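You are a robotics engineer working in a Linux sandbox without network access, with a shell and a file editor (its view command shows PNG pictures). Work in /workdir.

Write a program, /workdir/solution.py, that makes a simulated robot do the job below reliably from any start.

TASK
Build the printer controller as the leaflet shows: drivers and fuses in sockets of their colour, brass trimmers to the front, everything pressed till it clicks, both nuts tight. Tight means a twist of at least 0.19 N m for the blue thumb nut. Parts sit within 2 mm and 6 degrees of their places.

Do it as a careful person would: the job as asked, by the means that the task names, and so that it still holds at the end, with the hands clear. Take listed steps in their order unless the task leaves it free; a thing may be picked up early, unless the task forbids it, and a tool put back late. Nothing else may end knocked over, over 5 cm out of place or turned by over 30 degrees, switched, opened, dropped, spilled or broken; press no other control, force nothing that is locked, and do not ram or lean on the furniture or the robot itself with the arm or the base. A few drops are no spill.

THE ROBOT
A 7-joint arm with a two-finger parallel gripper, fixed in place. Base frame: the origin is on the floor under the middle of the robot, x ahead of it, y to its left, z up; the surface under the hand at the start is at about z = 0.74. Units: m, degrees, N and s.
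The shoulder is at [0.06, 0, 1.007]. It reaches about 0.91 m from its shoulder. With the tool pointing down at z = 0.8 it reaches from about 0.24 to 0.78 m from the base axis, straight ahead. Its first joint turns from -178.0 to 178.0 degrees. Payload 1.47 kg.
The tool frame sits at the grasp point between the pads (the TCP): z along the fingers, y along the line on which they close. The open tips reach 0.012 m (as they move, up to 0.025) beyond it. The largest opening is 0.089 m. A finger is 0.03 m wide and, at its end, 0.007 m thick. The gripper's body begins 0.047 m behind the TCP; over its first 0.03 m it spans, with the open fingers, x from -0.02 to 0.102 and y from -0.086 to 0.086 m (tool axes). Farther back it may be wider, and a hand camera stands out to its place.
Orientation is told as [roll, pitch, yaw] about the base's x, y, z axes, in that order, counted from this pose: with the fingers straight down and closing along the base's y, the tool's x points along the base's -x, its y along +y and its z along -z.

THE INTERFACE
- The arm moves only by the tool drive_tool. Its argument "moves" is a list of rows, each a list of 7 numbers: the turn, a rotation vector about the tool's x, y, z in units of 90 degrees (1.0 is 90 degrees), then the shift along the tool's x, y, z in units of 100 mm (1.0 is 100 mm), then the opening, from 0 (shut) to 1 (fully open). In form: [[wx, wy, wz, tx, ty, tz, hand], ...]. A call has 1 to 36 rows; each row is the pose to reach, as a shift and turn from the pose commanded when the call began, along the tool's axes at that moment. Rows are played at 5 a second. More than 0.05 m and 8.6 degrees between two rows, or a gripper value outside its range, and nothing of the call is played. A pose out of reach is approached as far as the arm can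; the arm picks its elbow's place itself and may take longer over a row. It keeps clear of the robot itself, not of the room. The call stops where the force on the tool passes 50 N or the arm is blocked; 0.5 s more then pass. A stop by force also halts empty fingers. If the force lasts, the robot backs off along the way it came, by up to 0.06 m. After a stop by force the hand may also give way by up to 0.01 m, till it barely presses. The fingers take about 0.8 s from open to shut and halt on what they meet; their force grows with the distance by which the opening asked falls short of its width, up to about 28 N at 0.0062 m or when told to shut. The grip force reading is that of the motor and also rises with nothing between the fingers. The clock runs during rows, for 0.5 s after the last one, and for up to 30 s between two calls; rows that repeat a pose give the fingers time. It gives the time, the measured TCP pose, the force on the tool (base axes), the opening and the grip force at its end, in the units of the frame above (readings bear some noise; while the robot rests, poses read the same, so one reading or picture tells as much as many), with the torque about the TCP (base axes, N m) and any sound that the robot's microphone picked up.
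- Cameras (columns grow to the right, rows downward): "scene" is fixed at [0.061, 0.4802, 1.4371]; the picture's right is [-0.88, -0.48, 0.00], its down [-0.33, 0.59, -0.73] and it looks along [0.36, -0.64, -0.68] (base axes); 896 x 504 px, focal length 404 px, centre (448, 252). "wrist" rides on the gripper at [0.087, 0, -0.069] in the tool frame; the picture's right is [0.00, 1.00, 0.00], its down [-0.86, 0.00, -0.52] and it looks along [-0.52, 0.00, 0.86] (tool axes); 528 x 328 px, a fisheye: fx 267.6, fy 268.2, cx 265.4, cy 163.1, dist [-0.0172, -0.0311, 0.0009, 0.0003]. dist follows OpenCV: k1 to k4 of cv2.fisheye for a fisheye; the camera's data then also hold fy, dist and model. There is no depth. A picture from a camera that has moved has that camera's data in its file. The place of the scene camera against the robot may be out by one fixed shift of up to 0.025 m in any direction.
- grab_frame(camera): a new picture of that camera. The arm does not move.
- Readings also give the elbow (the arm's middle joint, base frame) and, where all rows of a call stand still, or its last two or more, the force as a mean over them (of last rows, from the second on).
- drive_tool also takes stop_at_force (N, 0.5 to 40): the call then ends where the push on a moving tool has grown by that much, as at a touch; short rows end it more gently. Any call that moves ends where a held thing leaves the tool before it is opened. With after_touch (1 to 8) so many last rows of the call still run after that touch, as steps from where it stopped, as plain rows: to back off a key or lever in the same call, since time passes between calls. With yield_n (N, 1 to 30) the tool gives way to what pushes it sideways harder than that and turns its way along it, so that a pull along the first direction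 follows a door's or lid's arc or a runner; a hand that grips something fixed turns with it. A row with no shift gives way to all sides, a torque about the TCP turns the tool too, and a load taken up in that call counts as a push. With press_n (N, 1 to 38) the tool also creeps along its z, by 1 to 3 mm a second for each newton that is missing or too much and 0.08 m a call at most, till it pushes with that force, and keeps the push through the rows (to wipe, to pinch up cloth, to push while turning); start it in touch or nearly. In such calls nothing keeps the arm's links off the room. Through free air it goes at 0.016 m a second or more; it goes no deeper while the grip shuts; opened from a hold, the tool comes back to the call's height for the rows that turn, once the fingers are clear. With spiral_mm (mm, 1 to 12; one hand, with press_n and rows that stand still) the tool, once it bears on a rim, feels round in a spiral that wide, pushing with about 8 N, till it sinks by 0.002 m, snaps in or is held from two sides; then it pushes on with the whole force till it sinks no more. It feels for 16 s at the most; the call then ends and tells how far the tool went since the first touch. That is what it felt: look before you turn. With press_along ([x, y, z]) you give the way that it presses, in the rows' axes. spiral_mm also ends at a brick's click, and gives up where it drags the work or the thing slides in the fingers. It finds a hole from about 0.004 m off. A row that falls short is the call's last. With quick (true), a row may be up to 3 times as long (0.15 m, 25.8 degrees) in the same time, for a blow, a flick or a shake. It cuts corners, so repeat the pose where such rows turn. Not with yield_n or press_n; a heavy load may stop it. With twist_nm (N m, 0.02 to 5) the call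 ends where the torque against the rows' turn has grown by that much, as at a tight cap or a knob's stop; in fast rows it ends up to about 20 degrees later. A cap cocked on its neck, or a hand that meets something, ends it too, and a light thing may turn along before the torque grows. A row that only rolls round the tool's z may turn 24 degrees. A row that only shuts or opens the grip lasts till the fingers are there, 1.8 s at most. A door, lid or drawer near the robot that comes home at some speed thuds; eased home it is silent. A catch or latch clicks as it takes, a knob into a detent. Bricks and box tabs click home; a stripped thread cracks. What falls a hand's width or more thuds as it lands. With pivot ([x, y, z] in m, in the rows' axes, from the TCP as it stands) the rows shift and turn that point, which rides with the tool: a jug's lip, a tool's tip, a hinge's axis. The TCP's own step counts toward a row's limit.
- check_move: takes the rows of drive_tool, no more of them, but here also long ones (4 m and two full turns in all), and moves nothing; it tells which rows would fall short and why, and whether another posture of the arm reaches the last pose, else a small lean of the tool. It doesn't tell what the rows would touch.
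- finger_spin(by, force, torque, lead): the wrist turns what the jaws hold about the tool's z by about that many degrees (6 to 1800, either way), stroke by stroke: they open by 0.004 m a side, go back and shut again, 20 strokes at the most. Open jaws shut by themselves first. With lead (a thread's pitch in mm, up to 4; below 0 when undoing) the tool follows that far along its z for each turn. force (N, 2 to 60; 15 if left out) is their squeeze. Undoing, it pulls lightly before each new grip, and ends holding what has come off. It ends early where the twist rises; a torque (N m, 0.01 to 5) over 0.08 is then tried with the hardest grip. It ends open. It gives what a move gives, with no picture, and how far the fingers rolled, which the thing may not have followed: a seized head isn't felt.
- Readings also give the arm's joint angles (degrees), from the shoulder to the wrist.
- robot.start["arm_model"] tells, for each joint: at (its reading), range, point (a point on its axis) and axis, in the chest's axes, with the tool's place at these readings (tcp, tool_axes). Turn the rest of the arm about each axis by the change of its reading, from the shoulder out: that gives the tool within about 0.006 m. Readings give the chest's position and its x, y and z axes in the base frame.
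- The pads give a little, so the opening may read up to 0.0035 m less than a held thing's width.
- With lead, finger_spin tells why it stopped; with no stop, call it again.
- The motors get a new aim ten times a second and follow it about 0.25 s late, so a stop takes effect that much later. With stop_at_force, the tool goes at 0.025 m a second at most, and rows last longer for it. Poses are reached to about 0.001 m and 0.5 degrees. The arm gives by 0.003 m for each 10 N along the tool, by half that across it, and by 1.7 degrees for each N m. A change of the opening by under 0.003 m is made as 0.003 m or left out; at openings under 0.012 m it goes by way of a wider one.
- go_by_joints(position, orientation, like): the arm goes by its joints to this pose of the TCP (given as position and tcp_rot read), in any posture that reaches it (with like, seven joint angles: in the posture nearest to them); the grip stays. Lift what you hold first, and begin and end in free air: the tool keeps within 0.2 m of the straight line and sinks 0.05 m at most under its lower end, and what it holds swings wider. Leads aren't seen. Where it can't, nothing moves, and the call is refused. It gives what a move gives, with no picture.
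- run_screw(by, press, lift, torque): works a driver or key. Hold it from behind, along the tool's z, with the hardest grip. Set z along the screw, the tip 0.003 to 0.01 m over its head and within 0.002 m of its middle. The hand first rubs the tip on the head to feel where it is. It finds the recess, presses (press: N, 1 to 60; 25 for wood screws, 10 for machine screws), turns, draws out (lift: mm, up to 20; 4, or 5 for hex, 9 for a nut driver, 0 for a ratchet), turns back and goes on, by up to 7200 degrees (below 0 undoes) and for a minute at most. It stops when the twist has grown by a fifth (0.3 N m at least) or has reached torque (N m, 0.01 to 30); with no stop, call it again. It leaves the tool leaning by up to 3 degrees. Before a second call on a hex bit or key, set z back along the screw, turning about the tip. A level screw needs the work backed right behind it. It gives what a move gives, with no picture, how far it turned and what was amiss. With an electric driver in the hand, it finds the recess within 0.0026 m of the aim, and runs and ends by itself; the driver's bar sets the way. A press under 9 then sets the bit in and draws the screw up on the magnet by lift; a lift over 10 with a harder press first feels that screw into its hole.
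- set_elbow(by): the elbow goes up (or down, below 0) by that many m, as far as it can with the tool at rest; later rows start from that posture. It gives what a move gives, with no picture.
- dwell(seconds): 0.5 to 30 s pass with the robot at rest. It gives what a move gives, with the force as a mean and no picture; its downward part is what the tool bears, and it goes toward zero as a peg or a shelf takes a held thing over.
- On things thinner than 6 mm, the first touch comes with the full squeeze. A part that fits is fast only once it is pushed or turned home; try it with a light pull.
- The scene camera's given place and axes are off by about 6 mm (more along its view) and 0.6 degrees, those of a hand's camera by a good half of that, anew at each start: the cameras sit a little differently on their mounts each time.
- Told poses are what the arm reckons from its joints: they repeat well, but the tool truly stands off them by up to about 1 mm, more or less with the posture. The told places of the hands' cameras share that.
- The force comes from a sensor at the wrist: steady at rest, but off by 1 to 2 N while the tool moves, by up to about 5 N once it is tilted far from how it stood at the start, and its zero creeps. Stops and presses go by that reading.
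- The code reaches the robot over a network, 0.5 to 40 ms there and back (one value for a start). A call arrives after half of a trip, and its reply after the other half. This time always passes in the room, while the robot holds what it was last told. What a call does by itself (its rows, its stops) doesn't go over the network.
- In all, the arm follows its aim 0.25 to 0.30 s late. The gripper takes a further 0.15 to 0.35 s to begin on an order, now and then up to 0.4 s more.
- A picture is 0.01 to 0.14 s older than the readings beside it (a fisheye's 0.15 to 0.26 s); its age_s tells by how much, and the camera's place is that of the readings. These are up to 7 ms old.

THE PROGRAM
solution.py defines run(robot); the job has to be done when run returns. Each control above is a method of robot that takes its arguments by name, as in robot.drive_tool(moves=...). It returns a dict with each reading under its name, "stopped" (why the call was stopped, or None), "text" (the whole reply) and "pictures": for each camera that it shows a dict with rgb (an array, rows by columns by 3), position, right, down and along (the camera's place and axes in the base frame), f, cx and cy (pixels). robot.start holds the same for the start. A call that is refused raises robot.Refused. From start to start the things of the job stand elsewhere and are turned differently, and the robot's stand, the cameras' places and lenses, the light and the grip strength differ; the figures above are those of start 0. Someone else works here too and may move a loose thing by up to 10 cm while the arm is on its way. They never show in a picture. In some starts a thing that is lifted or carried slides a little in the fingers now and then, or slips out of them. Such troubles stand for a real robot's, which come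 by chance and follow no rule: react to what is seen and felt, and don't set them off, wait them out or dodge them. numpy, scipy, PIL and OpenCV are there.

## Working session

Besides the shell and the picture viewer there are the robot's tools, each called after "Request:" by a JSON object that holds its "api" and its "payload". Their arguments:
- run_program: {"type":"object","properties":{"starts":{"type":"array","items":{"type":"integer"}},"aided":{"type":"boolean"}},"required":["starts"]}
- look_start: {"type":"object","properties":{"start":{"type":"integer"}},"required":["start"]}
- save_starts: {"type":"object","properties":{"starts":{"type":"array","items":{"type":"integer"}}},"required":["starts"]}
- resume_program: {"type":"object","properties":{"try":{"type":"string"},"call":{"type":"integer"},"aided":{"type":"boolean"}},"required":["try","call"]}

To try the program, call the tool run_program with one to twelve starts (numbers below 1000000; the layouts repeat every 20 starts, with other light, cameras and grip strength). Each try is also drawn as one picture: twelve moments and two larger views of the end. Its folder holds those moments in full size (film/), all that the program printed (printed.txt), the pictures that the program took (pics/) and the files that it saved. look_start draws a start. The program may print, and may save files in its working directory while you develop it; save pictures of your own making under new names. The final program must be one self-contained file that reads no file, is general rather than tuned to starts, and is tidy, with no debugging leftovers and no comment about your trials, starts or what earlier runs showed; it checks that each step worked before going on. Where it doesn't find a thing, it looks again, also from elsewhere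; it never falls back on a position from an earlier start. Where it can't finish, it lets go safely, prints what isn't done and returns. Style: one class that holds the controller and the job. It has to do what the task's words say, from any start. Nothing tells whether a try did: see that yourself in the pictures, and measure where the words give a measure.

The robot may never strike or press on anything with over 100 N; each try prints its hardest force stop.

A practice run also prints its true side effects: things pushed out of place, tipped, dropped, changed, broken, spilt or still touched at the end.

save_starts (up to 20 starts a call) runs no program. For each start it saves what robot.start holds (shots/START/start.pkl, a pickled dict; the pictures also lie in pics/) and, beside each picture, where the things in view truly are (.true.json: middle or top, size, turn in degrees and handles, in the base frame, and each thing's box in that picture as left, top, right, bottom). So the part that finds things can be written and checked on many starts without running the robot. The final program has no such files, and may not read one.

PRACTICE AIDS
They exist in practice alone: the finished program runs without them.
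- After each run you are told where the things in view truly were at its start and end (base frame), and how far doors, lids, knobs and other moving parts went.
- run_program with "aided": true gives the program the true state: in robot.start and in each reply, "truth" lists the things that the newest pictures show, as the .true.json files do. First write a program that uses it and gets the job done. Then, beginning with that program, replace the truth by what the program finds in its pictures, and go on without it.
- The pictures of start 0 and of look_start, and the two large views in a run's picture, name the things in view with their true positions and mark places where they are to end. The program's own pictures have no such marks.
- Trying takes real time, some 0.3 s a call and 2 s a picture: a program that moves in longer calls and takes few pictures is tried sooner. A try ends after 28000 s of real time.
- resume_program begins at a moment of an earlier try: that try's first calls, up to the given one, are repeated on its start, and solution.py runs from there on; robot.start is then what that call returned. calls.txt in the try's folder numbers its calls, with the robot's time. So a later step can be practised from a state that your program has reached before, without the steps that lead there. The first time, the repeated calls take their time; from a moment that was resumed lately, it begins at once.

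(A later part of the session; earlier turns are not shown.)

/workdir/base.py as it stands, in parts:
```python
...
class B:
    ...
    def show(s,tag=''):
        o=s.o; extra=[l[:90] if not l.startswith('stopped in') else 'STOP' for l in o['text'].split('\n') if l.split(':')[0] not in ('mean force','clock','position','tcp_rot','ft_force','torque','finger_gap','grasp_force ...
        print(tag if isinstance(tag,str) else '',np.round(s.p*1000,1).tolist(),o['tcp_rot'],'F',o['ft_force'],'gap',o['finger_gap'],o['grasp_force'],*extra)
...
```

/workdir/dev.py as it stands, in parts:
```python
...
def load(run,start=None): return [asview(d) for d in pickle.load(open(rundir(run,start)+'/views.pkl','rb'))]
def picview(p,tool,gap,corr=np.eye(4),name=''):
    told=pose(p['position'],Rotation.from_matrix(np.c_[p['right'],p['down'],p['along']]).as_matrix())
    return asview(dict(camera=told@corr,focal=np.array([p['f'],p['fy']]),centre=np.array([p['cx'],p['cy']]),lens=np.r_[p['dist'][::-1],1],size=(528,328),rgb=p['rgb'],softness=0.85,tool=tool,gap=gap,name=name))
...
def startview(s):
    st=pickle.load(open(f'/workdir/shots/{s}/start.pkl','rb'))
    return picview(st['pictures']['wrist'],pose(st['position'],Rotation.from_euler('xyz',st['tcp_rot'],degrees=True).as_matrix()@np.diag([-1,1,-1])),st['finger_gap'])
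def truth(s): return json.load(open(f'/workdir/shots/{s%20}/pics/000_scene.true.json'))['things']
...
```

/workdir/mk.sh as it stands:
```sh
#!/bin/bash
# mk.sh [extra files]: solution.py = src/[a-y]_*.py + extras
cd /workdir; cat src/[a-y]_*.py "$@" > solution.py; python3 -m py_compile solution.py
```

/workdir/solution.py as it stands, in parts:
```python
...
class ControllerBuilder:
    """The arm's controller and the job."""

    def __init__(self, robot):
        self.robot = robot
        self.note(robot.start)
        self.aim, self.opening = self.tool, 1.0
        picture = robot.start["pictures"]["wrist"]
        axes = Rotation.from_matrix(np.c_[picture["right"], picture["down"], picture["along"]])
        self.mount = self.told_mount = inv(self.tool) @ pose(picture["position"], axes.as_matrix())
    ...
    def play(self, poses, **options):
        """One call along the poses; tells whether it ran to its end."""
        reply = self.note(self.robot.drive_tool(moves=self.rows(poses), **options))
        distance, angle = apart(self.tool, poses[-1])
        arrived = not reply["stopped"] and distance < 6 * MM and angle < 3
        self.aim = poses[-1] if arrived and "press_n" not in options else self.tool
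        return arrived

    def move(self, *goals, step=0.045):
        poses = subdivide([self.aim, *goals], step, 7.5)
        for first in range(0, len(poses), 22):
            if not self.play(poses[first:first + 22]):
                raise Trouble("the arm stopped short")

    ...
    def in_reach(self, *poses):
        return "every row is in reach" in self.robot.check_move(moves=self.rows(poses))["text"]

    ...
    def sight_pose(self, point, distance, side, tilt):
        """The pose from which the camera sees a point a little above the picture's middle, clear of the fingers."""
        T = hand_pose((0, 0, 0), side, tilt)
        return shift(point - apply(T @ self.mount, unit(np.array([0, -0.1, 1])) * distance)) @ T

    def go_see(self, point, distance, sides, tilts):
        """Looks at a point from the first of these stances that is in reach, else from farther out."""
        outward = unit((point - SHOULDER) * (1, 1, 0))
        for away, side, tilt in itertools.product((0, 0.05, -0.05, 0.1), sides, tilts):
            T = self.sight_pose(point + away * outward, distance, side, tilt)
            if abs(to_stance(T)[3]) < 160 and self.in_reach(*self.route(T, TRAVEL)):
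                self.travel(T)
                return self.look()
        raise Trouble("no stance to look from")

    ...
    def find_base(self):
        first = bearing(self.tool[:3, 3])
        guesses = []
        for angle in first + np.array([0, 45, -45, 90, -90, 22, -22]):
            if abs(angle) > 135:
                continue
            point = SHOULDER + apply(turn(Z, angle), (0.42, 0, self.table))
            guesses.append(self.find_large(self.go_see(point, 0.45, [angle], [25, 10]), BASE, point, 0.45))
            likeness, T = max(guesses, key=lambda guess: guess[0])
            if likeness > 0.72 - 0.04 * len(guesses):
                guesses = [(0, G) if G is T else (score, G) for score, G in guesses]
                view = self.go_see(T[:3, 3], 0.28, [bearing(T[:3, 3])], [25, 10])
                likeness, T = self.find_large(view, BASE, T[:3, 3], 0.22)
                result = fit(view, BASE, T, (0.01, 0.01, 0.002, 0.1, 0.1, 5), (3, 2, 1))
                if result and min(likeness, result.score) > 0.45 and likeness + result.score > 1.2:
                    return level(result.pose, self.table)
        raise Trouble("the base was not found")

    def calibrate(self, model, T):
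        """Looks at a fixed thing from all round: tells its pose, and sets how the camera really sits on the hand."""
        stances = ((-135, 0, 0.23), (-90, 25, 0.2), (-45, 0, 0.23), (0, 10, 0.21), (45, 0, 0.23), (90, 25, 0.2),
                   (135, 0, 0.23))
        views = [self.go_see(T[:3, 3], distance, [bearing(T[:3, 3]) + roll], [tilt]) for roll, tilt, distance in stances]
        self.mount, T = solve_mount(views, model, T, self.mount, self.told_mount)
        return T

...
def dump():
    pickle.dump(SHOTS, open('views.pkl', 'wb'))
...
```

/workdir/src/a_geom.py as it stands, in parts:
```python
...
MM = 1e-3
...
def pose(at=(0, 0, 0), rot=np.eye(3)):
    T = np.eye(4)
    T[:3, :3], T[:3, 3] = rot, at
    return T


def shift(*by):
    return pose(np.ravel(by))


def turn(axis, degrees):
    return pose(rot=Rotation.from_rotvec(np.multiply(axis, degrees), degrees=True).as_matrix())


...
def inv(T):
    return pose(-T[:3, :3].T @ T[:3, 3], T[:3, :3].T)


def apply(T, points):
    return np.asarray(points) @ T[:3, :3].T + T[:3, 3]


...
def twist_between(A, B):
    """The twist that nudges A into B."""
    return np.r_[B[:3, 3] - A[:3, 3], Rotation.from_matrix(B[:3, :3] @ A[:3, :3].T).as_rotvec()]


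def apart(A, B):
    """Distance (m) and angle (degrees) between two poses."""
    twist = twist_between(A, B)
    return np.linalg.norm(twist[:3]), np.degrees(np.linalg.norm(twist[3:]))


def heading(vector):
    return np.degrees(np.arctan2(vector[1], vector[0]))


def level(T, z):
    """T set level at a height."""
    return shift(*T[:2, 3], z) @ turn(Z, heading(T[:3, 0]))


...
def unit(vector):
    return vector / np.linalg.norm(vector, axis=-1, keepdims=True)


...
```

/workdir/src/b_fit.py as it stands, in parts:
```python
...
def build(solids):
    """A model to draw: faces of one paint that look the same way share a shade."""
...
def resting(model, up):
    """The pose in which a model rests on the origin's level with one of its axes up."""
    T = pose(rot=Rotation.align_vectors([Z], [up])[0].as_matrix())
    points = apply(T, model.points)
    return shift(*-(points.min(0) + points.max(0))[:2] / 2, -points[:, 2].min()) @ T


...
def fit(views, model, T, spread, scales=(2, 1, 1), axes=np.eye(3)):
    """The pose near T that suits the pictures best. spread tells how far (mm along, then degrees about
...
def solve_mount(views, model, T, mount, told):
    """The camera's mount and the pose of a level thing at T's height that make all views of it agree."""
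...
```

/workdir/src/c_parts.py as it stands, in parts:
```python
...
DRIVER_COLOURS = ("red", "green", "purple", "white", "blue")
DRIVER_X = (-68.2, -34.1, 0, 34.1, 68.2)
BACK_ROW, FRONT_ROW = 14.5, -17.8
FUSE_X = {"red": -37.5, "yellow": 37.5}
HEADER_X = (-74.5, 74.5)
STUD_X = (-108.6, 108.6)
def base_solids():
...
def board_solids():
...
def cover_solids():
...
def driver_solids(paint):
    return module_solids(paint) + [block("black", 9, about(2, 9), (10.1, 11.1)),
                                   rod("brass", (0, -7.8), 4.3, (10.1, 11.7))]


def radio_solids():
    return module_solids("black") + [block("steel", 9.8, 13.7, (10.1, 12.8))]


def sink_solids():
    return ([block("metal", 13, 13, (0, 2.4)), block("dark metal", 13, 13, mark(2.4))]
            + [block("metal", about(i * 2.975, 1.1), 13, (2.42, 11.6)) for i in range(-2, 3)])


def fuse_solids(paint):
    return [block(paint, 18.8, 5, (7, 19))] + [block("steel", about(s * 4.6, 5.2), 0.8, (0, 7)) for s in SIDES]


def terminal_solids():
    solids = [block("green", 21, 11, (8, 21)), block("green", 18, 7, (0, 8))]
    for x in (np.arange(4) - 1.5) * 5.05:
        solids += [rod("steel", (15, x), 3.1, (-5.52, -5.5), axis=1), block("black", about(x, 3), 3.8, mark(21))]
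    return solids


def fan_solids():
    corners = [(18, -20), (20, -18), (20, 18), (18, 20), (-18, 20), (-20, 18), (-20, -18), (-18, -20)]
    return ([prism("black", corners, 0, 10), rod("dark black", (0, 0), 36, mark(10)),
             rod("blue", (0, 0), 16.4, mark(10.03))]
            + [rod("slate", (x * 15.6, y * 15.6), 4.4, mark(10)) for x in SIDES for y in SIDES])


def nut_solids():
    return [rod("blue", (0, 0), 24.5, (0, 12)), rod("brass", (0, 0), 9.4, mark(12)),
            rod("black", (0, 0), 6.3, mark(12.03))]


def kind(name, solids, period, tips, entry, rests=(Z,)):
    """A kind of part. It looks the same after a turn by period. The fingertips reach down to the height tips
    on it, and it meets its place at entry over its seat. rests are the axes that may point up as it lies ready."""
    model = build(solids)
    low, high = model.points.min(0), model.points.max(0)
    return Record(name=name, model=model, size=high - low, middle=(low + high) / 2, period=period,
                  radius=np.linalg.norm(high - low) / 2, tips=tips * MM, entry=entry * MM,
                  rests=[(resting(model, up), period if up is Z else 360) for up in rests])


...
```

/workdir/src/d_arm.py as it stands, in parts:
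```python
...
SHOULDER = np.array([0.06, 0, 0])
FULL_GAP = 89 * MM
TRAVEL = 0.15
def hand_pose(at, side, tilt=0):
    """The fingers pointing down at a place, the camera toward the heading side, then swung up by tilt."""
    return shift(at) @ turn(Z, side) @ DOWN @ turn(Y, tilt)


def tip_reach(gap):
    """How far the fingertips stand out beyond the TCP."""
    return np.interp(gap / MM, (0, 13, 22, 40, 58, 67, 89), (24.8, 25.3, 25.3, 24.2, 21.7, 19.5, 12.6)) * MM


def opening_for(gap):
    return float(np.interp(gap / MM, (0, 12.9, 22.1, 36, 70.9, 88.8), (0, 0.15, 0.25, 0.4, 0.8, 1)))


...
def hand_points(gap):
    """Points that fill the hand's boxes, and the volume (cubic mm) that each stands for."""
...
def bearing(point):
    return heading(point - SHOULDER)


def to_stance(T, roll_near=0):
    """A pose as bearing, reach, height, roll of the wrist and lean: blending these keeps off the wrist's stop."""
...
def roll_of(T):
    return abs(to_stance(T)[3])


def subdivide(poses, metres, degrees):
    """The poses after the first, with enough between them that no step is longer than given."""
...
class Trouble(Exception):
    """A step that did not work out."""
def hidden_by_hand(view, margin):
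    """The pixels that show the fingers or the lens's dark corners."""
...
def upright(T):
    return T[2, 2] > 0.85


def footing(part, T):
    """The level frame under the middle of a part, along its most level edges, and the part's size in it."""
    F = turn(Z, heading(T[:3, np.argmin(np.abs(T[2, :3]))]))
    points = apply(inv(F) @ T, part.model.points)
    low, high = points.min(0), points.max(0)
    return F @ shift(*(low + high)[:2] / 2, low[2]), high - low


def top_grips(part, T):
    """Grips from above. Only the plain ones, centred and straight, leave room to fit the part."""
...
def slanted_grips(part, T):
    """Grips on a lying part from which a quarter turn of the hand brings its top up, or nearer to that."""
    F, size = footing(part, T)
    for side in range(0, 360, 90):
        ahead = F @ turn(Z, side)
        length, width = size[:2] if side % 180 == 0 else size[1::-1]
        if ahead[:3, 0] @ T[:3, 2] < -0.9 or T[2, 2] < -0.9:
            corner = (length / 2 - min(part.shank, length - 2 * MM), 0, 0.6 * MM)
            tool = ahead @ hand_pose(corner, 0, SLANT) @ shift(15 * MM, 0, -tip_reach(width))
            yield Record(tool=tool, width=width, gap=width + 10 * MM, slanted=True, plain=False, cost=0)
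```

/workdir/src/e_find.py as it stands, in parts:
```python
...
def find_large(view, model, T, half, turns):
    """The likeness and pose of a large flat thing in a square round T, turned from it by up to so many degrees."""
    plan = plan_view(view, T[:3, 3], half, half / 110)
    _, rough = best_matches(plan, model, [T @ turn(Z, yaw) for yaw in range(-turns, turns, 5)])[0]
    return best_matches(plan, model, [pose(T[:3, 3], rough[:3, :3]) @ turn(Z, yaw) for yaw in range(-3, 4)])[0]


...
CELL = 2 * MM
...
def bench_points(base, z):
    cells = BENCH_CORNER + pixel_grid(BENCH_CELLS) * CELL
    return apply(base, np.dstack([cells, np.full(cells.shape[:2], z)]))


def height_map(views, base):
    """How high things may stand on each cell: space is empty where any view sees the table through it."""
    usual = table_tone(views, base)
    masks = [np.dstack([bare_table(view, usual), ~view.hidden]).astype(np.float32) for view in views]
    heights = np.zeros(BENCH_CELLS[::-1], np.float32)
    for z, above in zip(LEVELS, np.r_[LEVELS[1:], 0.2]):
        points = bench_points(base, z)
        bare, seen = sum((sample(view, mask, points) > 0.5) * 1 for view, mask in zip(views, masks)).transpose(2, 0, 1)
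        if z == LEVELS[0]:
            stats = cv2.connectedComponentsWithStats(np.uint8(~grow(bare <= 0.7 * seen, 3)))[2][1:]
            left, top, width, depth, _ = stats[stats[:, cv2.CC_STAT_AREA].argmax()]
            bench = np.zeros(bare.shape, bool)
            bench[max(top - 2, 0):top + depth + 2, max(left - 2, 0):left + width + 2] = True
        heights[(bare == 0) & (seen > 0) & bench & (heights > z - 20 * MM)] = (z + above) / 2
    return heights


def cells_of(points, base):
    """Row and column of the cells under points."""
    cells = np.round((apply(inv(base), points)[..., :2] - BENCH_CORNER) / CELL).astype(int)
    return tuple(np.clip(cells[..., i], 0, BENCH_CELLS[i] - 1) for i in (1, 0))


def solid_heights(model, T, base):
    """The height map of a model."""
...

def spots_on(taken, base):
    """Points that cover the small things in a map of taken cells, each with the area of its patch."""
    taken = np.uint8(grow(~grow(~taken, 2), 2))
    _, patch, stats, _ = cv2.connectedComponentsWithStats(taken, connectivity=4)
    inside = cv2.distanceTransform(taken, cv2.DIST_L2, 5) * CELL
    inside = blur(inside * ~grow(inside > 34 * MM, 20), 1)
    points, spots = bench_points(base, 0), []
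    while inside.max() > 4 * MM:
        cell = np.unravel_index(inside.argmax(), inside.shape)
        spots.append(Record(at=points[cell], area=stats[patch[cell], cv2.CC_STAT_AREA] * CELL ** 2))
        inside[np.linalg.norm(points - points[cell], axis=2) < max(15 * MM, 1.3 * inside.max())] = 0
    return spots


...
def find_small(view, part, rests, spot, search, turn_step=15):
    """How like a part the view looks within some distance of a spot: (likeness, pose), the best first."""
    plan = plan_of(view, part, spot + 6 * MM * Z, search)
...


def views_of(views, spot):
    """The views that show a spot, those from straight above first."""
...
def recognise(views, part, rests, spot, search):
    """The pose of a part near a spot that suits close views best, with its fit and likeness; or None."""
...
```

```bash
cd /workdir && python3 - <<'E'
s=open('src/d_arm.py').read()
s=s.replace("min(part.shank, length - 2 * MM)","min(part.shank, length + 1.5 * MM)")
open('src/d_arm.py','w').write(s)
s=open('src/c_parts.py').read()
old=s[s.index('def kind('):]
new='''def kind(name, solids, period, tips, entry, rests=(Z,), shank=16.3):
    """A kind of part. It looks the same after a turn by period, and rests are the axes that may point up as it
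    lies ready. The fingertips reach down to the height tips on it, or to shank when it is taken lying. It meets
    its place at entry over its seat."""
    model = build(solids)
    low, high = model.points.min(0), model.points.max(0)
    return Record(name=name, model=model, size=high - low, middle=(low + high) / 2, period=period,
                  radius=np.linalg.norm(high - low) / 2, tips=tips * MM, entry=entry * MM, shank=shank * MM,
                  rests=[(resting(model, up), period if up is Z else 360) for up in rests])


BASE = build(base_solids())
BOARD = kind("board", board_solids(), 360, -4, 5)
COVER = kind("cover", cover_solids(), 180, -4, 15)
DRIVERS = [kind(paint + " driver", driver_solids(paint), 360, 7, 6) for paint in DRIVER_COLOURS]
SINK = kind("heat sink", sink_solids(), 180, 3, 2)
FUSES = [kind(paint + " fuse", fuse_solids(paint), 180, 10, 7, (Z, Y), shank=12.5) for paint in FUSE_X]
RADIO = kind("radio module", radio_solids(), 180, 7, 6)
TERMINAL = kind("terminal block", terminal_solids(), 360, 11, 8, (Z, Y, -Y))
FAN = kind("fan", fan_solids(), 90, 5, 4)
NUT = kind("thumb nut", nut_solids(), 30, 3, 11)
SMALL_PARTS = [*DRIVERS, SINK, *FUSES, RADIO, TERMINAL, FAN, NUT]


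def leaflet():
    """The steps in their order: a part and its seat on the base."""
    def on_board(x, y, z):
        return shift(x * MM, y * MM, (11 + z) * MM)

    return [(BOARD, on_board(0, 0, 0)),
            *((driver, on_board(x, BACK_ROW, 4.2)) for driver, x in zip(DRIVERS, DRIVER_X)),
            *((SINK, on_board(x, BACK_ROW + 2, 15.4)) for x in DRIVER_X),
            *((fuse, on_board(x, FRONT_ROW, 1.7)) for fuse, x in zip(FUSES, FUSE_X.values())),
            (RADIO, on_board(0, FRONT_ROW, 4.2) @ turn(Z, 90)),
            *((TERMINAL, on_board(x, FRONT_ROW, 1.6)) for x in HEADER_X),
            (COVER, shift(0, 0, 43 * MM)),
            (FAN, shift(0, 0, 46.9 * MM)),
            *((NUT, shift(x * MM, 0, 46.9 * MM)) for x in STUD_X)]
'''
s=s.replace(old,new)
open('src/c_parts.py','w').write(s)

s=open('src/e_find.py').read()
s=s.replace('''    """How high things may stand on each cell: space is empty where any view sees the table through it."""''','''    """How high things may stand on each cell, and the cells of the bench. Space is empty where any view sees
    the table through it."""''')
s=s.replace('''(heights > z - 20 * MM)] = (z + above) / 2
    return heights''','''(heights > z - 20 * MM)] = (z + above) / 2
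    return heights, bench''')
s=s.replace('''def spots_on(''','''def widened(heights, by):
    return cv2.dilate(heights, cv2.getStructuringElement(cv2.MORPH_ELLIPSE, (2 * round(by / CELL) + 1,) * 2))


def spots_on(''')
open('src/e_find.py','w').write(s)
E
cat > src/f_class.py <<'E'


class ControllerBuilder:
    """The arm's controller and the job."""

    def __init__(self, robot):
        self.robot = robot
        self.note(robot.start)
        self.aim, self.opening = self.tool, 1.0
        picture = robot.start["pictures"]["wrist"]
        axes = Rotation.from_matrix(np.c_[picture["right"], picture["down"], picture["along"]])
        self.mount = self.told_mount = inv(self.tool) @ pose(picture["position"], axes.as_matrix())
        self.table = 0.74
        self.base = self.held = self.loose = self.fixed = None
        self.views, self.spots, self.fitted = [], [], []

    # ------------------------------------------------------------ moving

    def note(self, reply):
        axes = Rotation.from_euler("xyz", reply["tcp_rot"], degrees=True).as_matrix() @ np.diag([-1, 1, -1])
        self.tool, self.gap = pose(reply["position"], axes), reply["finger_gap"]
        self.joints, self.force = reply["joint angles"], np.array(reply["ft_force"])
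        self.clicked = getattr(self, "clicked", False) or "snap" in reply["text"] or "click" in reply["text"]
        return reply

    def rows(self, poses):
        rows, last = [], np.zeros(3)
        for T in poses:
            step = inv(self.aim) @ T
            short = Rotation.from_matrix(step[:3, :3]).as_rotvec(degrees=True)
            last = min(short, short - 360 * unit(short + 1e-9), key=lambda way: np.linalg.norm(way - last))
            rows.append([*map(float, last / 90), *map(float, step[:3, 3] * 10), self.opening])
        return rows

    def play(self, poses, **options):
        """One call along the poses; tells whether it ran to its end."""
        reply = self.note(self.robot.drive_tool(moves=self.rows(poses), **options))
        distance, angle = apart(self.tool, poses[-1])
        arrived = not reply["stopped"] and distance < 6 * MM and angle < 3
        self.aim = poses[-1] if arrived and "press_n" not in options else self.tool
        return arrived

    def rest(self):
        self.note(self.robot.dwell(seconds=0.8))
        self.aim = self.tool

    def move(self, *goals, step=0.045):
        poses = subdivide([self.aim, *goals], step, 7.5)
        for first in range(0, len(poses), 22):
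            if not self.play(poses[first:first + 22]):
                raise Trouble("the arm stopped short")

    def settle(self, goal):
        """Goes to a pose nearby as exactly as the arm can."""
        for _ in range(3):
            distance, angle = apart(self.tool, goal)
            if distance < 0.4 * MM and angle < 0.5:
                break
            self.move(goal, step=0.01)
            self.rest()

    def creep(self, goal, force, step):
        """Goes toward a pose till something is touched; tells how much higher the tool stays."""
        poses = subdivide([self.aim, goal], step, 2)
        all(self.play(poses[first:first + 36], stop_at_force=force) for first in range(0, len(poses), 36))
        return self.tool[2, 3] - goal[2, 3]

    def press(self, force, **options):
        """Pushes straight down."""
        self.play([self.aim] * 6, press_n=force, press_along=[*map(float, -self.aim[2, :3])], **options)

    def lift(self, by, step=0.01):
        self.move(shift(0, 0, by) @ self.aim, step=step)

    def set_gap(self, gap):
        self.opening = opening_for(gap)
        self.play([self.aim] * 3)

    def obstacles(self):
        return np.maximum(self.loose, self.fixed)

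    def overlap(self, tool, gap, heights):
        """How much of the hand (cubic mm) would be inside things."""
        points, volumes = hand_points(round(gap, 3))
        points = apply(tool, points)
        return volumes[points[:, 2] - self.table < heights[cells_of(points, self.base)]].sum()

    def safe_height(self, stances):
        """The least height of the TCP at which the hand and its load pass well over everything."""
        if self.loose is None:
            return self.table + TRAVEL
        points = hand_points(round(max(self.gap, self.opening * FULL_GAP), 2))[0][::3]
        if self.held:
            points = np.r_[points, apply(self.held.pose, self.held.part.model.points)]
        heights, needed = np.maximum(widened(self.obstacles(), 22 * MM), 18 * MM), 0
        for T in map(from_stance, stances):
            there = apply(T, points)
            needed = max(needed, np.max(heights[cells_of(there, self.base)] - there[:, 2] + T[2, 3]))
        return self.table + min(needed + 15 * MM, TRAVEL + 0.04)

    def route(self, goal):
        """A way to a pose that the arm can follow: up, round the robot, and down. None if there is none."""
        start = to_stance(self.aim, -self.joints[6])
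        ends = [to_stance(goal)]
        if abs(ends[0][3]) > 150:
            ends.append(to_stance(goal, -ends[0][3]))
        for end in ends:
            stances = np.linspace(start, end, 2 + int(np.max(np.abs(end - start) / (6, 0.04, 0.04, 20, 20, 20)))) 
            stances[:, 2] = np.maximum(stances[:, 2], self.safe_height(stances))
            poses = [*map(from_stance, stances), goal]
            if "every row is in reach" in self.robot.check_move(moves=self.rows(poses))["text"]:
                return poses
        return None

    def travel(self, goal):
        poses = self.route(goal)
        if not poses:
            raise Trouble("a pose is out of reach")
        self.move(*poses)

    def best_in_reach(self, options):
        """The cheapest of some options whose tool pose the arm can get to."""
        for option in sorted(options, key=lambda option: option.cost + 20 * max(roll_of(option.tool) - 135, 0))[:60]:
            if roll_of(option.tool) < 165 and self.route(option.tool):
                return option
        raise Trouble("no pose for it is in reach")

    # ------------------------------------------------------------ looking

    def look(self):
        self.rest()
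        picture = self.robot.grab_frame(camera="wrist")["pictures"]["wrist"]
        view = Record(tool=self.tool, gap=self.gap, camera=self.tool @ self.mount, softness=0.85,
                      rgb=picture["rgb"].astype(np.float32) / 255, size=picture["rgb"].shape[1::-1],
                      focal=np.array([picture["f"], picture["fy"]]), centre=np.array([picture["cx"], picture["cy"]]),
                      lens=np.r_[picture["dist"][::-1], 1])
        view.hidden = hidden_by_hand(view, 9 if self.mount is self.told_mount else 2)
        return view

    def sight_pose(self, point, distance, side, tilt):
        """The pose from which the camera sees a point a little above the picture's middle, clear of the fingers."""
        T = hand_pose((0, 0, 0), side, tilt)
        return shift(point - apply(T @ self.mount, unit(np.array([0, -0.1, 1])) * distance)) @ T

    def go_see(self, point, distance, sides, tilts):
        """Looks at a point from the first of these stances that is in reach, else from farther out."""
        outward = unit((point - SHOULDER) * (1, 1, 0))
        stances = itertools.product((0, 0.05, -0.05, 0.1), sides, tilts)
        self.opening = 1.0
        self.travel(self.best_in_reach(Record(tool=self.sight_pose(point + away * outward, distance, side, tilt),
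                                              cost=1000 * rank) for rank, (away, side, tilt) in enumerate(stances)).tool)
        return self.look()

    def close_views(self, point, distance):
        """Two looks at a point from different sides, with the hand and the line of sight clear of things."""
        heights, views = widened(self.obstacles(), 8 * MM) + 10 * MM, []
        self.opening = 1.0
        for _ in range(2):
            options = []
            for side, tilt, farther in itertools.product(range(0, 360, 30), (0, 20, -15), (0, 0.04, 0.09)):
                T = self.sight_pose(point, distance + farther, side, tilt)
                sight = np.linspace(point, (T @ self.mount)[:3, 3], 20)[2:]
                cost = 300 * np.sum(self.fixed[cells_of(sight, self.base)] > sight[:, 2] - self.table)
                cost += self.overlap(T, FULL_GAP, heights) + 6000 * farther + 5 * abs(tilt) + apart(T, self.tool)[1]
                cost += sum(30 * max(90 - apart(T, view.tool)[1], 0) for view in views)
                options.append(Record(tool=T, cost=cost))
            self.travel(self.best_in_reach(options).tool)
            views.append(self.look())
        return views

    # ------------------------------------------------------------ getting to know the bench

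    def find_base(self):
        """The white cover stands out from afar; the dull base is then looked for in front of it."""
        for angle in bearing(self.tool[:3, 3]) + np.array([0, 45, -45, 90, -90, 22, -22]):
            if abs(angle) > 135:
                continue
            point = SHOULDER + apply(turn(Z, angle), (0.5, 0, self.table))
            view = self.go_see(point, 0.45, [angle], [25, 10])
            likeness, T = find_large(view, COVER.model, shift(point) @ turn(Z, angle - 90), 0.45, 90)
            for ahead in (0.13, 0.22, 0) if likeness > 0.55 else ():
                guess = level(T @ shift(0, -ahead, 0), self.table)
                view = self.go_see(guess[:3, 3], 0.3, [bearing(guess[:3, 3])], [10, 25])
                likeness, base = find_large(view, BASE, guess, 0.24, 30)
                result = fit([view], BASE, base, (10, 10, 5, 0.1, 0.1, 5), (3, 2, 1))
                if result and likeness > 0.45 and result.score > 0.35:
                    return level(result.pose, self.table)
        raise Trouble("the base was not found")

    def calibrate(self, model, T):
        """Looks at a fixed thing from all round: tells its pose, and sets how the camera really sits on the hand."""
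        stances = ((-135, 0, 0.23), (-90, 25, 0.2), (-45, 0, 0.23), (0, 10, 0.21), (45, 0, 0.23), (90, 25, 0.2),
                   (135, 0, 0.23))
        views = [self.go_see(T[:3, 3], distance, [bearing(T[:3, 3]) + roll], [tilt]) for roll, tilt, distance in stances]
        self.mount, T = solve_mount(views, model, T, self.mount, self.told_mount)
        return T

    def survey(self):
        """Looks over the whole bench, and notes where things stand and how high."""
        back = heading(self.base[:3, 1])
        points = [(0.02 + x * s, y, 0) for y, s in ((0.14, 1), (0, -1), (-0.15, 1)) for x in (-0.3, -0.15, 0, 0.15, 0.3)]
        self.views = [self.go_see(point, 0.25, [back, back + 80, back - 80], [25, 12])
                      for point in apply(self.base, points)]
        self.loose, bench = height_map(self.views, self.base)
        self.loose[widened(self.fixed, 4 * MM) > 0] = 0
        free = self.loose > 0
        for part in (BOARD, COVER):
            T = None if any(part is done for done in self.fitted) else next(self.large_sightings(part), None)
            if T is not None:
                free &= ~self.flatten(part, T, 12 * MM + part.size[2])
        self.spots = spots_on(free, self.base)
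        self.loose[~bench] = 50 * MM

    def flatten(self, part, T, height):
        """Lowers the map where a part is known to be, or to have been; tells those cells."""
        cells = widened(solid_heights(part.model, T, self.base), 4 * MM) > 0
        self.loose[cells] = np.minimum(self.loose[cells], height)
        return cells

    def large_sightings(self, part):
        usual = apply(self.base, (0, 0.13 if part is COVER else -0.14, 0.25))
        for view in sorted(self.views, key=lambda view: np.linalg.norm(view.camera[:3, 3] - usual)):
            below = shift(*view.camera[:2, 3], self.table + 12 * MM) @ pose(rot=self.base[:3, :3])
            likeness, T = find_large(view, part.model, below, 0.26, part.period // 2)
            if likeness > 0.5:
                yield T

    def promise(self, part, spot):
        """How like the part a spot of the survey looked, and where."""
        if part.name not in spot.matches:
            matches = [find_small(view, part, part.rests, spot.at, 8 * MM, 30)[0]
                       for view in views_of(self.views, spot.at)[:2]] or [(0, shift(spot.at))]
            alone = spot.area < (3.4 * part.radius) ** 2 and self.loose[cells_of(spot.at, self.base)] < 50 * MM
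            spot.matches[part.name] = np.mean([score for score, _ in matches]) + 0.15 * alone, matches[0][1]
        return spot.matches[part.name]

    def inspect(self, part, T):
        """The exact pose of a part that should be near T, or None."""
        middle = apply(T, part.middle)
        if part.tips < 0:
            views = self.close_views(middle, 0.2)
            _, T = find_large(views[0], part.model, T, 0.2, 10)
            result = fit(views, part.model, T, (5, 5, 2, 1, 1, 3), (3, 2, 1, 1))
            log('inspect', part.name, result and (show(result.pose), round(result.score, 2)))
            return result.pose if result and result.score > 0.4 else None
        views = self.close_views(middle, 0.16)
        result = recognise(views, part, part.rests, np.r_[middle[:2], self.table], 15 * MM)
        log('inspect', part.name, result and (show(result.pose), round(result.score, 2), round(result.likeness, 2)))
        if not result or result.score < 0.45 or result.likeness < 0.55:
            return None
        lowest = footing(part, result.pose)[0][2, 3]
        if upright(result.pose) and abs(lowest - self.table) < 2.5 * MM:
            return level(result.pose, self.table)
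        return result.pose

    def locate(self, part):
        """Inspects the likeliest places; if the part is at none of them, surveys the bench anew."""
        for tries in (3, 6):
            if part.tips < 0:
                guesses = itertools.islice(self.large_sightings(part), tries // 3)
            else:
                self.spots.sort(key=lambda spot: -self.promise(part, spot)[0])
                log('ranked', part.name, [(round(float(self.promise(part, s)[0]), 2), show(shift(s.at))[:2]) for s in self.spots[:6]])
                guesses = [self.promise(part, spot)[1] for spot in self.spots[:tries]]
            for guess in guesses:
                if (T := self.inspect(part, guess)) is not None:
                    return T
            self.survey()
        raise Trouble("it was not found")

    # ------------------------------------------------------------ taking and putting down

    def seat_for(self, part, seat, hold):
        """Of the seat's poses that look the same, the one that suits the hand with this hold best; or None."""
        seats = [seat @ turn(Z, yaw) for yaw in range(0, 360, part.period)]
        if hold[2, 2] > -0.7:
            return None
        if abs(hold[2, 2]) < 0.93:
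            return min(seats, key=lambda S: (S @ inv(hold))[:3, 0] @ self.base[:3, 1])
        best = min(seats, key=lambda S: roll_of(S @ inv(hold)))
        return best if roll_of(best @ inv(hold)) < 140 else None

    def choose_grip(self, part, T, seat):
        """The grip that keeps clearest of other things; one that can fit the part at once is preferred."""
        own = widened(solid_heights(part.model, T, self.base), 4 * MM) > 0
        heights, grips = np.maximum(self.loose * ~own, self.fixed), []
        flat = np.abs(T[2, :3]).max() > 0.995 and footing(part, T)[0][2, 3] < self.table + 2 * MM
        for grip in [*top_grips(part, T), *(slanted_grips(part, T) if flat else ())]:
            direct = part in FUSES if grip.slanted else grip.plain and upright(T)
            grip.seat = self.seat_for(part, seat, inv(grip.tool) @ T) if direct else None
            grip.cost += self.overlap(grip.tool, grip.gap, heights) * (5 if grip.slanted else 1)
            if grip.seat is None and not grip.slanted:
                grip.cost += 1e6 if part in FUSES and upright(T) else 300
            if part in FUSES and upright(T):
                grip.cost += 5e4 * grip.width
            grips.append(grip)
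        grip = self.best_in_reach(grips)
        log('grip', part.name, show(inv(T) @ grip.tool), 'cost', round(grip.cost), 'w', round(grip.width / MM, 1), 'gap', round(grip.gap / MM, 1), 'slanted' * grip.slanted, 'direct' * (grip.seat is not None))
        return grip

    def take(self, part, T, grip):
        """Looks once more from just above the part, then grips it."""
        above = shift(0, 0, part.size[2] + 12 * MM)
        self.opening = opening_for(grip.gap)
        self.travel(above @ grip.tool)
        result = fit([self.look()], part.model, T, (2, 2, 0.05, 0.05, 0.05, 4))
        log('hover', result and (show(result.pose), round(result.score, 2), 'off', twist_between(T, result.pose)[:2] / MM))
        if not result or result.score < 0.35 or apart(result.pose, T)[0] > 4 * MM:
            raise Trouble("it is no longer where it was")
        tool, T = result.pose @ inv(T) @ grip.tool, result.pose
        self.settle(above @ tool)
        if grip.slanted:
            self.creep(shift(0, 0, 3 * MM) @ tool, 5, 2.5 * MM)
            short = self.creep(shift(0, 0, -2.5 * MM) @ tool, 3, 0.6 * MM)
            log('slant touch', short / MM - 2.5)
            self.rest()
            self.settle(shift(0, 0, 0.5 * MM) @ pose(np.r_[tool[:2, 3], self.tool[2, 3]], tool[:3, :3]))
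            short = self.tool[2, 3] - tool[2, 3]
        else:
            short = self.creep(tool, 5, 2 * MM)
        if short > (2.5 * MM if upright(T) else 4.5 * MM):
            raise Trouble("a finger met something")
        self.rest()
        self.set_gap(0)
        if not -5 * MM < self.gap - grip.width < 3 * MM or self.gap < 1.5 * MM:
            raise Trouble("the grip missed it")
        hold = inv(grip.tool if False else tool) @ T
        hold = pose(hold[:3, 3] + (inv(self.tool) @ tool)[:3, 3] * (1, 0, 1), hold[:3, :3])
        self.held = Record(part=part, pose=hold, rest=T, width=self.gap)
        middle = apply(T, part.middle)
        self.spots = [spot for spot in self.spots if np.linalg.norm((spot.at - middle)[:2]) > 0.7 * part.radius]
        self.flatten(part, T, max(footing(part, T)[0][2, 3] - self.table, 0) * 1.2)
        self.lift(12 * MM, 3 * MM)

    def release(self, play=9 * MM):
        gap, self.held = self.held.width + play, None
        self.set_gap(gap)
        self.lift(25 * MM)

    def free_spot(self):
        """The roomiest place on the bench within easy reach."""
        points = bench_points(self.base, 0)
        room = cv2.distanceTransform(np.uint8(self.obstacles() == 0), cv2.DIST_L2, 5) * CELL
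        reach = np.linalg.norm((points - SHOULDER)[..., :2], axis=2)
        merit = np.minimum(room, 0.06) - 0.3 * np.maximum(np.abs(reach - 0.4) - 0.08, 0)
        merit -= 0.03 * np.linalg.norm(points - self.base[:3, 3], axis=2)
        return points[np.unravel_index(merit.argmax(), merit.shape)]

    def put_down(self, rest):
        """Sets the held part on a free place, lying as in the pose rest; tells its pose there."""
        part, heights, options = self.held.part, widened(self.obstacles(), 6 * MM), []
        lying = shift(self.free_spot()), inv(footing(part, rest)[0]) @ rest
        for yaw in range(0, 360, 15):
            T = lying[0] @ turn(Z, yaw) @ lying[1]
            tool = T @ inv(self.held.pose)
            cost = self.overlap(tool, self.held.width + 9 * MM, heights) + roll_of(tool)
            if not upright(T):
                cost += min((self.overlap(grip.tool, grip.gap, heights) + 10 * abs(roll_of(grip.tool) - 90)
                             for grip in slanted_grips(part, T)), default=0)
            options.append(Record(tool=shift(0, 0, 10 * MM) @ tool, cost=cost, pose=T))
        place = self.best_in_reach(options)
        self.travel(place.tool)
        short = self.creep(shift(0, 0, -14 * MM) @ place.tool, 3, 1 * MM)
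        log('put down', show(place.pose), 'touch', short / MM - 4)
        self.rest()
        self.release()
        self.loose = np.maximum(self.loose, solid_heights(part.model, place.pose, self.base))
        self.spots.append(Record(at=lying[0][:3, 3], area=0, matches={}))
        return place.pose

    def fetch(self, part, seat):
        """Gets the part into the hand in a way that suits its seat, moving or turning it over first if need be."""
        T = self.locate(part)
        for _ in range(5):
            grip = self.choose_grip(part, T, seat)
            self.take(part, T, grip)
            if grip.seat is not None:
                return grip.seat
            rest = self.held.rest
            T = self.inspect(part, self.put_down(turn(grip.tool[:3, 1], -90) @ rest if grip.slanted else rest))
            if T is None:
                raise Trouble("it did not stay where it was put")
        raise Trouble("no grip on it suits its seat")

    # ------------------------------------------------------------ fitting

    def check_hold(self):
        """Looks how the part sits in the fingers."""
        held, view = self.held, self.look()
        if self.gap < held.width - 2 * MM:
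            self.held = None
            raise Trouble("it slipped out of the fingers")
        result = fit([view], held.part.model, self.tool @ held.pose, (1.5, 0.7, 0.7, 0.3, 3, 0.5), axes=self.tool[:3, :3])
        if result:
            tw = twist_between(held.pose, inv(self.tool) @ result.pose)
            log('in hand', round(result.score, 2), tw[:3] / MM, np.degrees(tw[3:]))
            view.hold, view.part = held.pose, held.part.name
            if result.score > 0.35:
                held.pose = inv(self.tool) @ result.pose

    def offer(self, seat):
        """Brings the held part over its seat and lowers it till it touches; tells how much higher it stays."""
        entry = self.held.part.entry
        self.travel(shift(0, 0, entry + 12 * MM) @ seat @ inv(self.held.pose))
        self.check_hold()
        goal = seat @ inv(self.held.pose)
        self.settle(shift(0, 0, entry + 3 * MM) @ goal)
        self.check_hold()
        goal = seat @ inv(self.held.pose)
        self.settle(shift(0, 0, entry + 3 * MM) @ goal)
        self.creep(shift(0, 0, -2 * MM) @ goal, 4, 1 * MM)
        return goal

    def insert(self, seat):
        part = self.held.part
        self.clicked = False
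        goal = self.offer(seat)
        self.press(7)
        log('offered', (self.tool[:3, 3] - goal[:3, 3]) / MM)
        if self.tool[2, 3] - goal[2, 3] > 3.3 * MM:
            self.press(10, spiral_mm=3)
            log('spiralled', (self.tool[:3, 3] - goal[:3, 3]) / MM)
            if self.tool[2, 3] - goal[2, 3] > 3.3 * MM:
                raise Trouble("it did not go into its place")
        for force in (16, 26):
            if not self.clicked:
                self.press(force)
        log('pressed', (self.tool[:3, 3] - goal[:3, 3]) / MM, self.clicked)
        self.release()
        if not self.clicked:
            self.push_home(part, seat)

    def push_home(self, part, seat):
        """Presses on a part that sits in its place with the shut fingertips."""
        top = apply(seat, (0, 2 * MM * (part in DRIVERS), part.size[2]))
        goal = hand_pose(top + tip_reach(0) * Z, heading(self.base[:3, 1]) + 90)
        self.opening = 0
        self.travel(shift(0, 0, 8 * MM) @ goal)
        self.rest()
        self.settle(shift(0, 0, 6 * MM) @ goal)
        self.creep(shift(0, 0, -3 * MM) @ goal, 4, 1 * MM)
        log('tips touch', (self.tool[:3, 3] - goal[:3, 3]) / MM)
        for force in (20, 35):
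            if not self.clicked:
                self.press(force)
        log('pushed', (self.tool[:3, 3] - goal[:3, 3]) / MM, self.clicked)
        self.lift(25 * MM)

    def screw_on(self, seat):
        goal = self.offer(seat)
        log('nut offered', (self.tool[:3, 3] - goal[:3, 3]) / MM)
        raise KeyboardInterrupt

    def recover(self):
        """Frees the hand, setting down whatever it holds."""
        self.rest()
        if self.held and self.gap > self.held.width - 2 * MM:
            self.lift(25 * MM)
            self.put_down(self.held.rest)
        else:
            self.held = None
            self.set_gap(self.gap + 6 * MM)
            self.lift(25 * MM)

    def fit_part(self, part, seat):
        for _ in range(3):
            try:
                (self.screw_on if part is NUT else self.insert)(self.fetch(part, seat))
                views = self.close_views(apply(seat, part.middle), 0.16)
                result = fit(views, part.model, seat, (2, 2, 2, 2, 2, 3))
                tw = twist_between(seat, result.pose)
                log('seated', part.name, round(result.score, 2), tw[:3] @ self.base[:3, :3] / MM, np.degrees(tw[3:]))
                self.fitted.append(part)
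                self.fixed = np.maximum(self.fixed, solid_heights(part.model, seat, self.base))
                return
            except Trouble as trouble:
                print(f"{part.name}: {trouble}")
                log('TROUBLE', part.name, trouble)
                self.recover()
        raise Trouble(f"the {part.name} is not fitted")

    def prepare(self):
        self.base = self.calibrate(BASE, self.find_base())
        self.fixed = solid_heights(BASE, self.base, self.base)
        self.survey()
E
python3 - <<'E'
s=open('/workdir/src/e_find.py').read()
s=s.replace("cv2.CC_STAT_AREA] * CELL ** 2))","cv2.CC_STAT_AREA] * CELL ** 2, matches={}))")
open('/workdir/src/e_find.py','w').write(s)
s=open('/workdir/src/c_parts.py').read()
s=s.replace('''    return Record(name=name, model=model''','''    return Part(name=name, model=model''')
s=s.replace('''def kind(name''','''class Part(Record):
    __eq__, __hash__ = object.__eq__, object.__hash__


def kind(name''')
open('/workdir/src/c_parts.py','w').write(s)
E
cat > src/z_dev.py <<'E'


import pickle, time, sys, traceback
np.set_printoptions(precision=1, suppress=True, linewidth=200)
SHOTS = []
_look = ControllerBuilder.look
def _logged_look(self):
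    v = _look(self)
    v.joints = self.joints
    f = sys._getframe(1); names = []
    while f and len(names) < 5:
        if f.f_code.co_name[0] != '<': names.append(f.f_code.co_name)
        f = f.f_back
    v.name = '<'.join(names); v.number = len(SHOTS); v.step = len(self.fitted)
    if self.held: v.hold, v.part = self.held.pose, self.held.part.name
    SHOTS.append(packed(v))
    return v
ControllerBuilder.look = _logged_look
def packed(v):
    d = dict(vars(v)); d['rgb'] = np.uint8(np.round(v.rgb * 255)); d.pop('hidden'); return d
def unpacked(d):
    v = Record(**d); v.rgb = v.rgb.astype(np.float32) / 255; v.hidden = hidden_by_hand(v, 2); return v
def show(T):
    return np.round(np.r_[T[:3, 3] * 1000, Rotation.from_matrix(T[:3, :3]).as_euler('xyz', degrees=True)], 1).tolist()

LOG = open('log.txt', 'w')
_KEEP = ('mean force','clock','position','tcp_rot','ft_force','torque','finger_gap','grasp_force','joint angles','elbow','chest position','chest axes',"joints allow a turn about the tool's z of")
def log(*a):
    print('#', *a, file=LOG, flush=True)
class Spy:
    def __init__(self, robot, n=0):
        self.r, self.start, self.n, self.Refused, self.spent = robot, robot.start, n, robot.Refused, 0
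    def __getattr__(self, name):
        def call(**kw):
            self.n += 1
            f = sys._getframe(1); who = []
            while f and len(who) < 4:
                if f.f_code.co_name not in ('play', 'move', '<genexpr>', '<listcomp>', '<lambda>', 'run', '_logged_look'): who.append(f.f_code.co_name)
                f = f.f_back
            t = time.time(); o = getattr(self.r, name)(**kw); self.spent += time.time() - t
            extra = [l[:220] for l in o['text'].split('\n') if l.split(':')[0] not in _KEEP]
            opts = {k: v for k, v in kw.items() if k not in ('moves', 'press_along')}
            def out(*a): print(self.n, *a, file=LOG, flush=True)
            if name == 'check_move':
                if 'every row' not in o['text']: out('check', '<'.join(who[1:3]), o['text'][18:130])
            elif name == 'grab_frame': out('picture', len(SHOTS), '<'.join(who[1:]))
            elif name != 'dwell' or extra:
                out('<'.join(who[:2]), name if name != 'drive_tool' else len(kw['moves']), *opts.values(), *np.round(np.array(o['position']) * 1000, 1), o['tcp_rot'], 'F', o['ft_force'], 'g', round(o['finger_gap'] * 1000, 1), 'q7', int(o['joint angles'][6]), *extra)
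            return o
        return call
ALL = {p.name: p for p in [BOARD, COVER, *SMALL_PARTS]}
def checkpoint(b, tag):
    b.rest()
    d = {k: v for k, v in vars(b).items() if k not in ('robot', 'views', 'fitted', 'held')}
    d['fitted'] = [p.name for p in b.fitted]; d['n'] = b.robot.n
    d['held'] = b.held and {**vars(b.held), 'part': b.held.part.name}
    if b.views is not getattr(checkpoint, 'last', None):
        checkpoint.last, checkpoint.file = b.views, f'survey_{tag}.pkl'
        pickle.dump([packed(v) for v in b.views], open(checkpoint.file, 'wb'))
    d['survey_file'] = checkpoint.file
    for k in ('loose', 'fixed'): d[k] = cv2.imencode('.png', np.uint16(d[k] * 1e5))[1]
    pickle.dump(d, open(f'state_{tag}.pkl', 'wb'))
    log(f'==== checkpoint {tag} call {b.robot.n} real {time.time() - T0:.0f} sim {b.robot.spent:.0f}')
def restore(robot, folder, tag):
    d = pickle.load(open(f'{folder}/state_{tag}.pkl', 'rb'))
    b = ControllerBuilder.__new__(ControllerBuilder)
    b.robot = robot and Spy(robot, d['n'])
    b.views = [unpacked(v) for v in pickle.load(open(f'{folder}/{d.pop("survey_file")}', 'rb'))]
    vars(b).update(d); b.fitted = [ALL[n] for n in b.fitted]
    if b.held: b.held = Record(**{**b.held, 'part': ALL[b.held['part']]})
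    for k in ('loose', 'fixed'): setattr(b, k, cv2.imdecode(d[k], -1).astype(np.float32) / 1e5)
    return b
T0 = time.time()
def dev_run(robot, resume=None, until=99, body=None):
    try:
        if resume: b = restore(robot, '/workdir/runs/' + resume[0], resume[1])
        else:
            b = ControllerBuilder(Spy(robot)); b.prepare()
            log('base', show(b.base), 'mount', twist_between(b.told_mount, b.mount)[:3] / MM, len(b.spots), 'spots')
        if body: return body(b)
        for i, (part, seat) in list(enumerate(leaflet()))[len(b.fitted):until]:
            checkpoint(b, i)
            b.fit_part(part, b.base @ seat)
        checkpoint(b, len(b.fitted))
    except BaseException:
        print(traceback.format_exc()[-700:])
    finally:
        pickle.dump(SHOTS, open('views.pkl', 'wb'))
E
cat > x1.py <<'E'
def run(robot):
    dev_run(robot, until=3)
E
./mk.sh src/z_dev.py x1.py
```

```text
(no output)
```

Request:
{"api": "run_program", "payload": {"starts": [0]}}

```text
start 0: the program ran to its end; ended at 366 s after 343 calls; force stops 0; side effects: none; picture: runs/012_start0/film.png
truly, at the start (base frame, m): controller cover middle [0.545, 0.011, 0.756], turned -92.0 degrees; controller board middle [0.279, 0.102, 0.757], turned -88.0 degrees; red stepper driver middle [0.311, -0.287, 0.746], turned -70.0 degrees; green stepper driver middle [0.274, -0.049, 0.746], turned -100.0 degrees; purple stepper driver middle [0.239, -0.215, 0.746], turned 168.0 degrees; white stepper driver middle [0.336, -0.143, 0.746], turned -100.0 degrees; blue stepper driver middle [0.279, -0.13, 0.746], turned -49.0 degrees; small heat sink middle [0.49, -0.131, 0.746], turned 117.0 degrees; small heat sink middle [0.574, -0.206, 0.746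], turned 21.0 degrees; small heat sink middle [0.484, 0.078, 0.746], turned -46.0 degrees; small heat sink middle [0.279, -0.083, 0.746], turned 38.0 degrees; small heat sink middle [0.365, 0.045, 0.746], turned -71.0 degrees; radio module middle [0.221, -0.07, 0.747], turned -20.0 degrees; red fuse middle [0.425, 0.18, 0.755], turned -90.0 degrees; yellow fuse middle [0.381, 0.18, 0.755], turned -90.0 degrees; green terminal block middle [0.444, 0.108, 0.747], turned 69.0 degrees
truly, at the end (base frame, m): controller cover middle [0.545, 0.011, 0.756], turned -92.0 degrees; controller board middle [0.423, -0.025, 0.756], turned -90.0 degrees; red stepper driver middle [0.311, -0.287, 0.746], turned -70.0 degrees; green stepper driver middle [0.274, -0.049, 0.746], turned -100.0 degrees; purple stepper driver middle [0.239, -0.215, 0.746], turned 168.0 degrees; white stepper driver middle [0.336, -0.143, 0.746], turned -100.0 degrees; blue stepper driver middle [0.279, -0.13, 0.746], turned -49.0 degrees; small heat sink middle [0.49, -0.131, 0.746], turned 117.0 degrees; small heat sink middle [0.574, -0.206, 0.746], turned 21.0 degrees; small heat sink middle [0.484, 0.078, 0.746], turned -46.0 degrees; small heat sink middle [0.279, -0.083, 0.746], turned 38.0 degrees; small heat sink middle [0.365, 0.045, 0.746], turned -71.0 degrees; radio module middle [0.221, -0.07, 0.747], turned -20.0 degrees; red fuse middle [0.425, 0.18, 0.755], turned -90.0 degrees; yellow fuse middle [0.381, 0.18, 0.755], turned -90.0 degrees; green terminal block middle [0.444, 0.108, 0.747], turned 69.0 degrees
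board: the arm stopped short
board: the arm stopped short
board: the arm stopped short
Traceback (most recent call last):
  File "solution.py", line 1411, in dev_run
    b.fit_part(part, b.base @ seat)
    ~~~~~~~~~~^^^^^^^^^^^^^^^^^^^^^
  File "solution.py", line 1323, in fit_part
    raise Trouble(f"the {part.name} is not fitted")
<run_path>.Trouble: the board is not fitted
```

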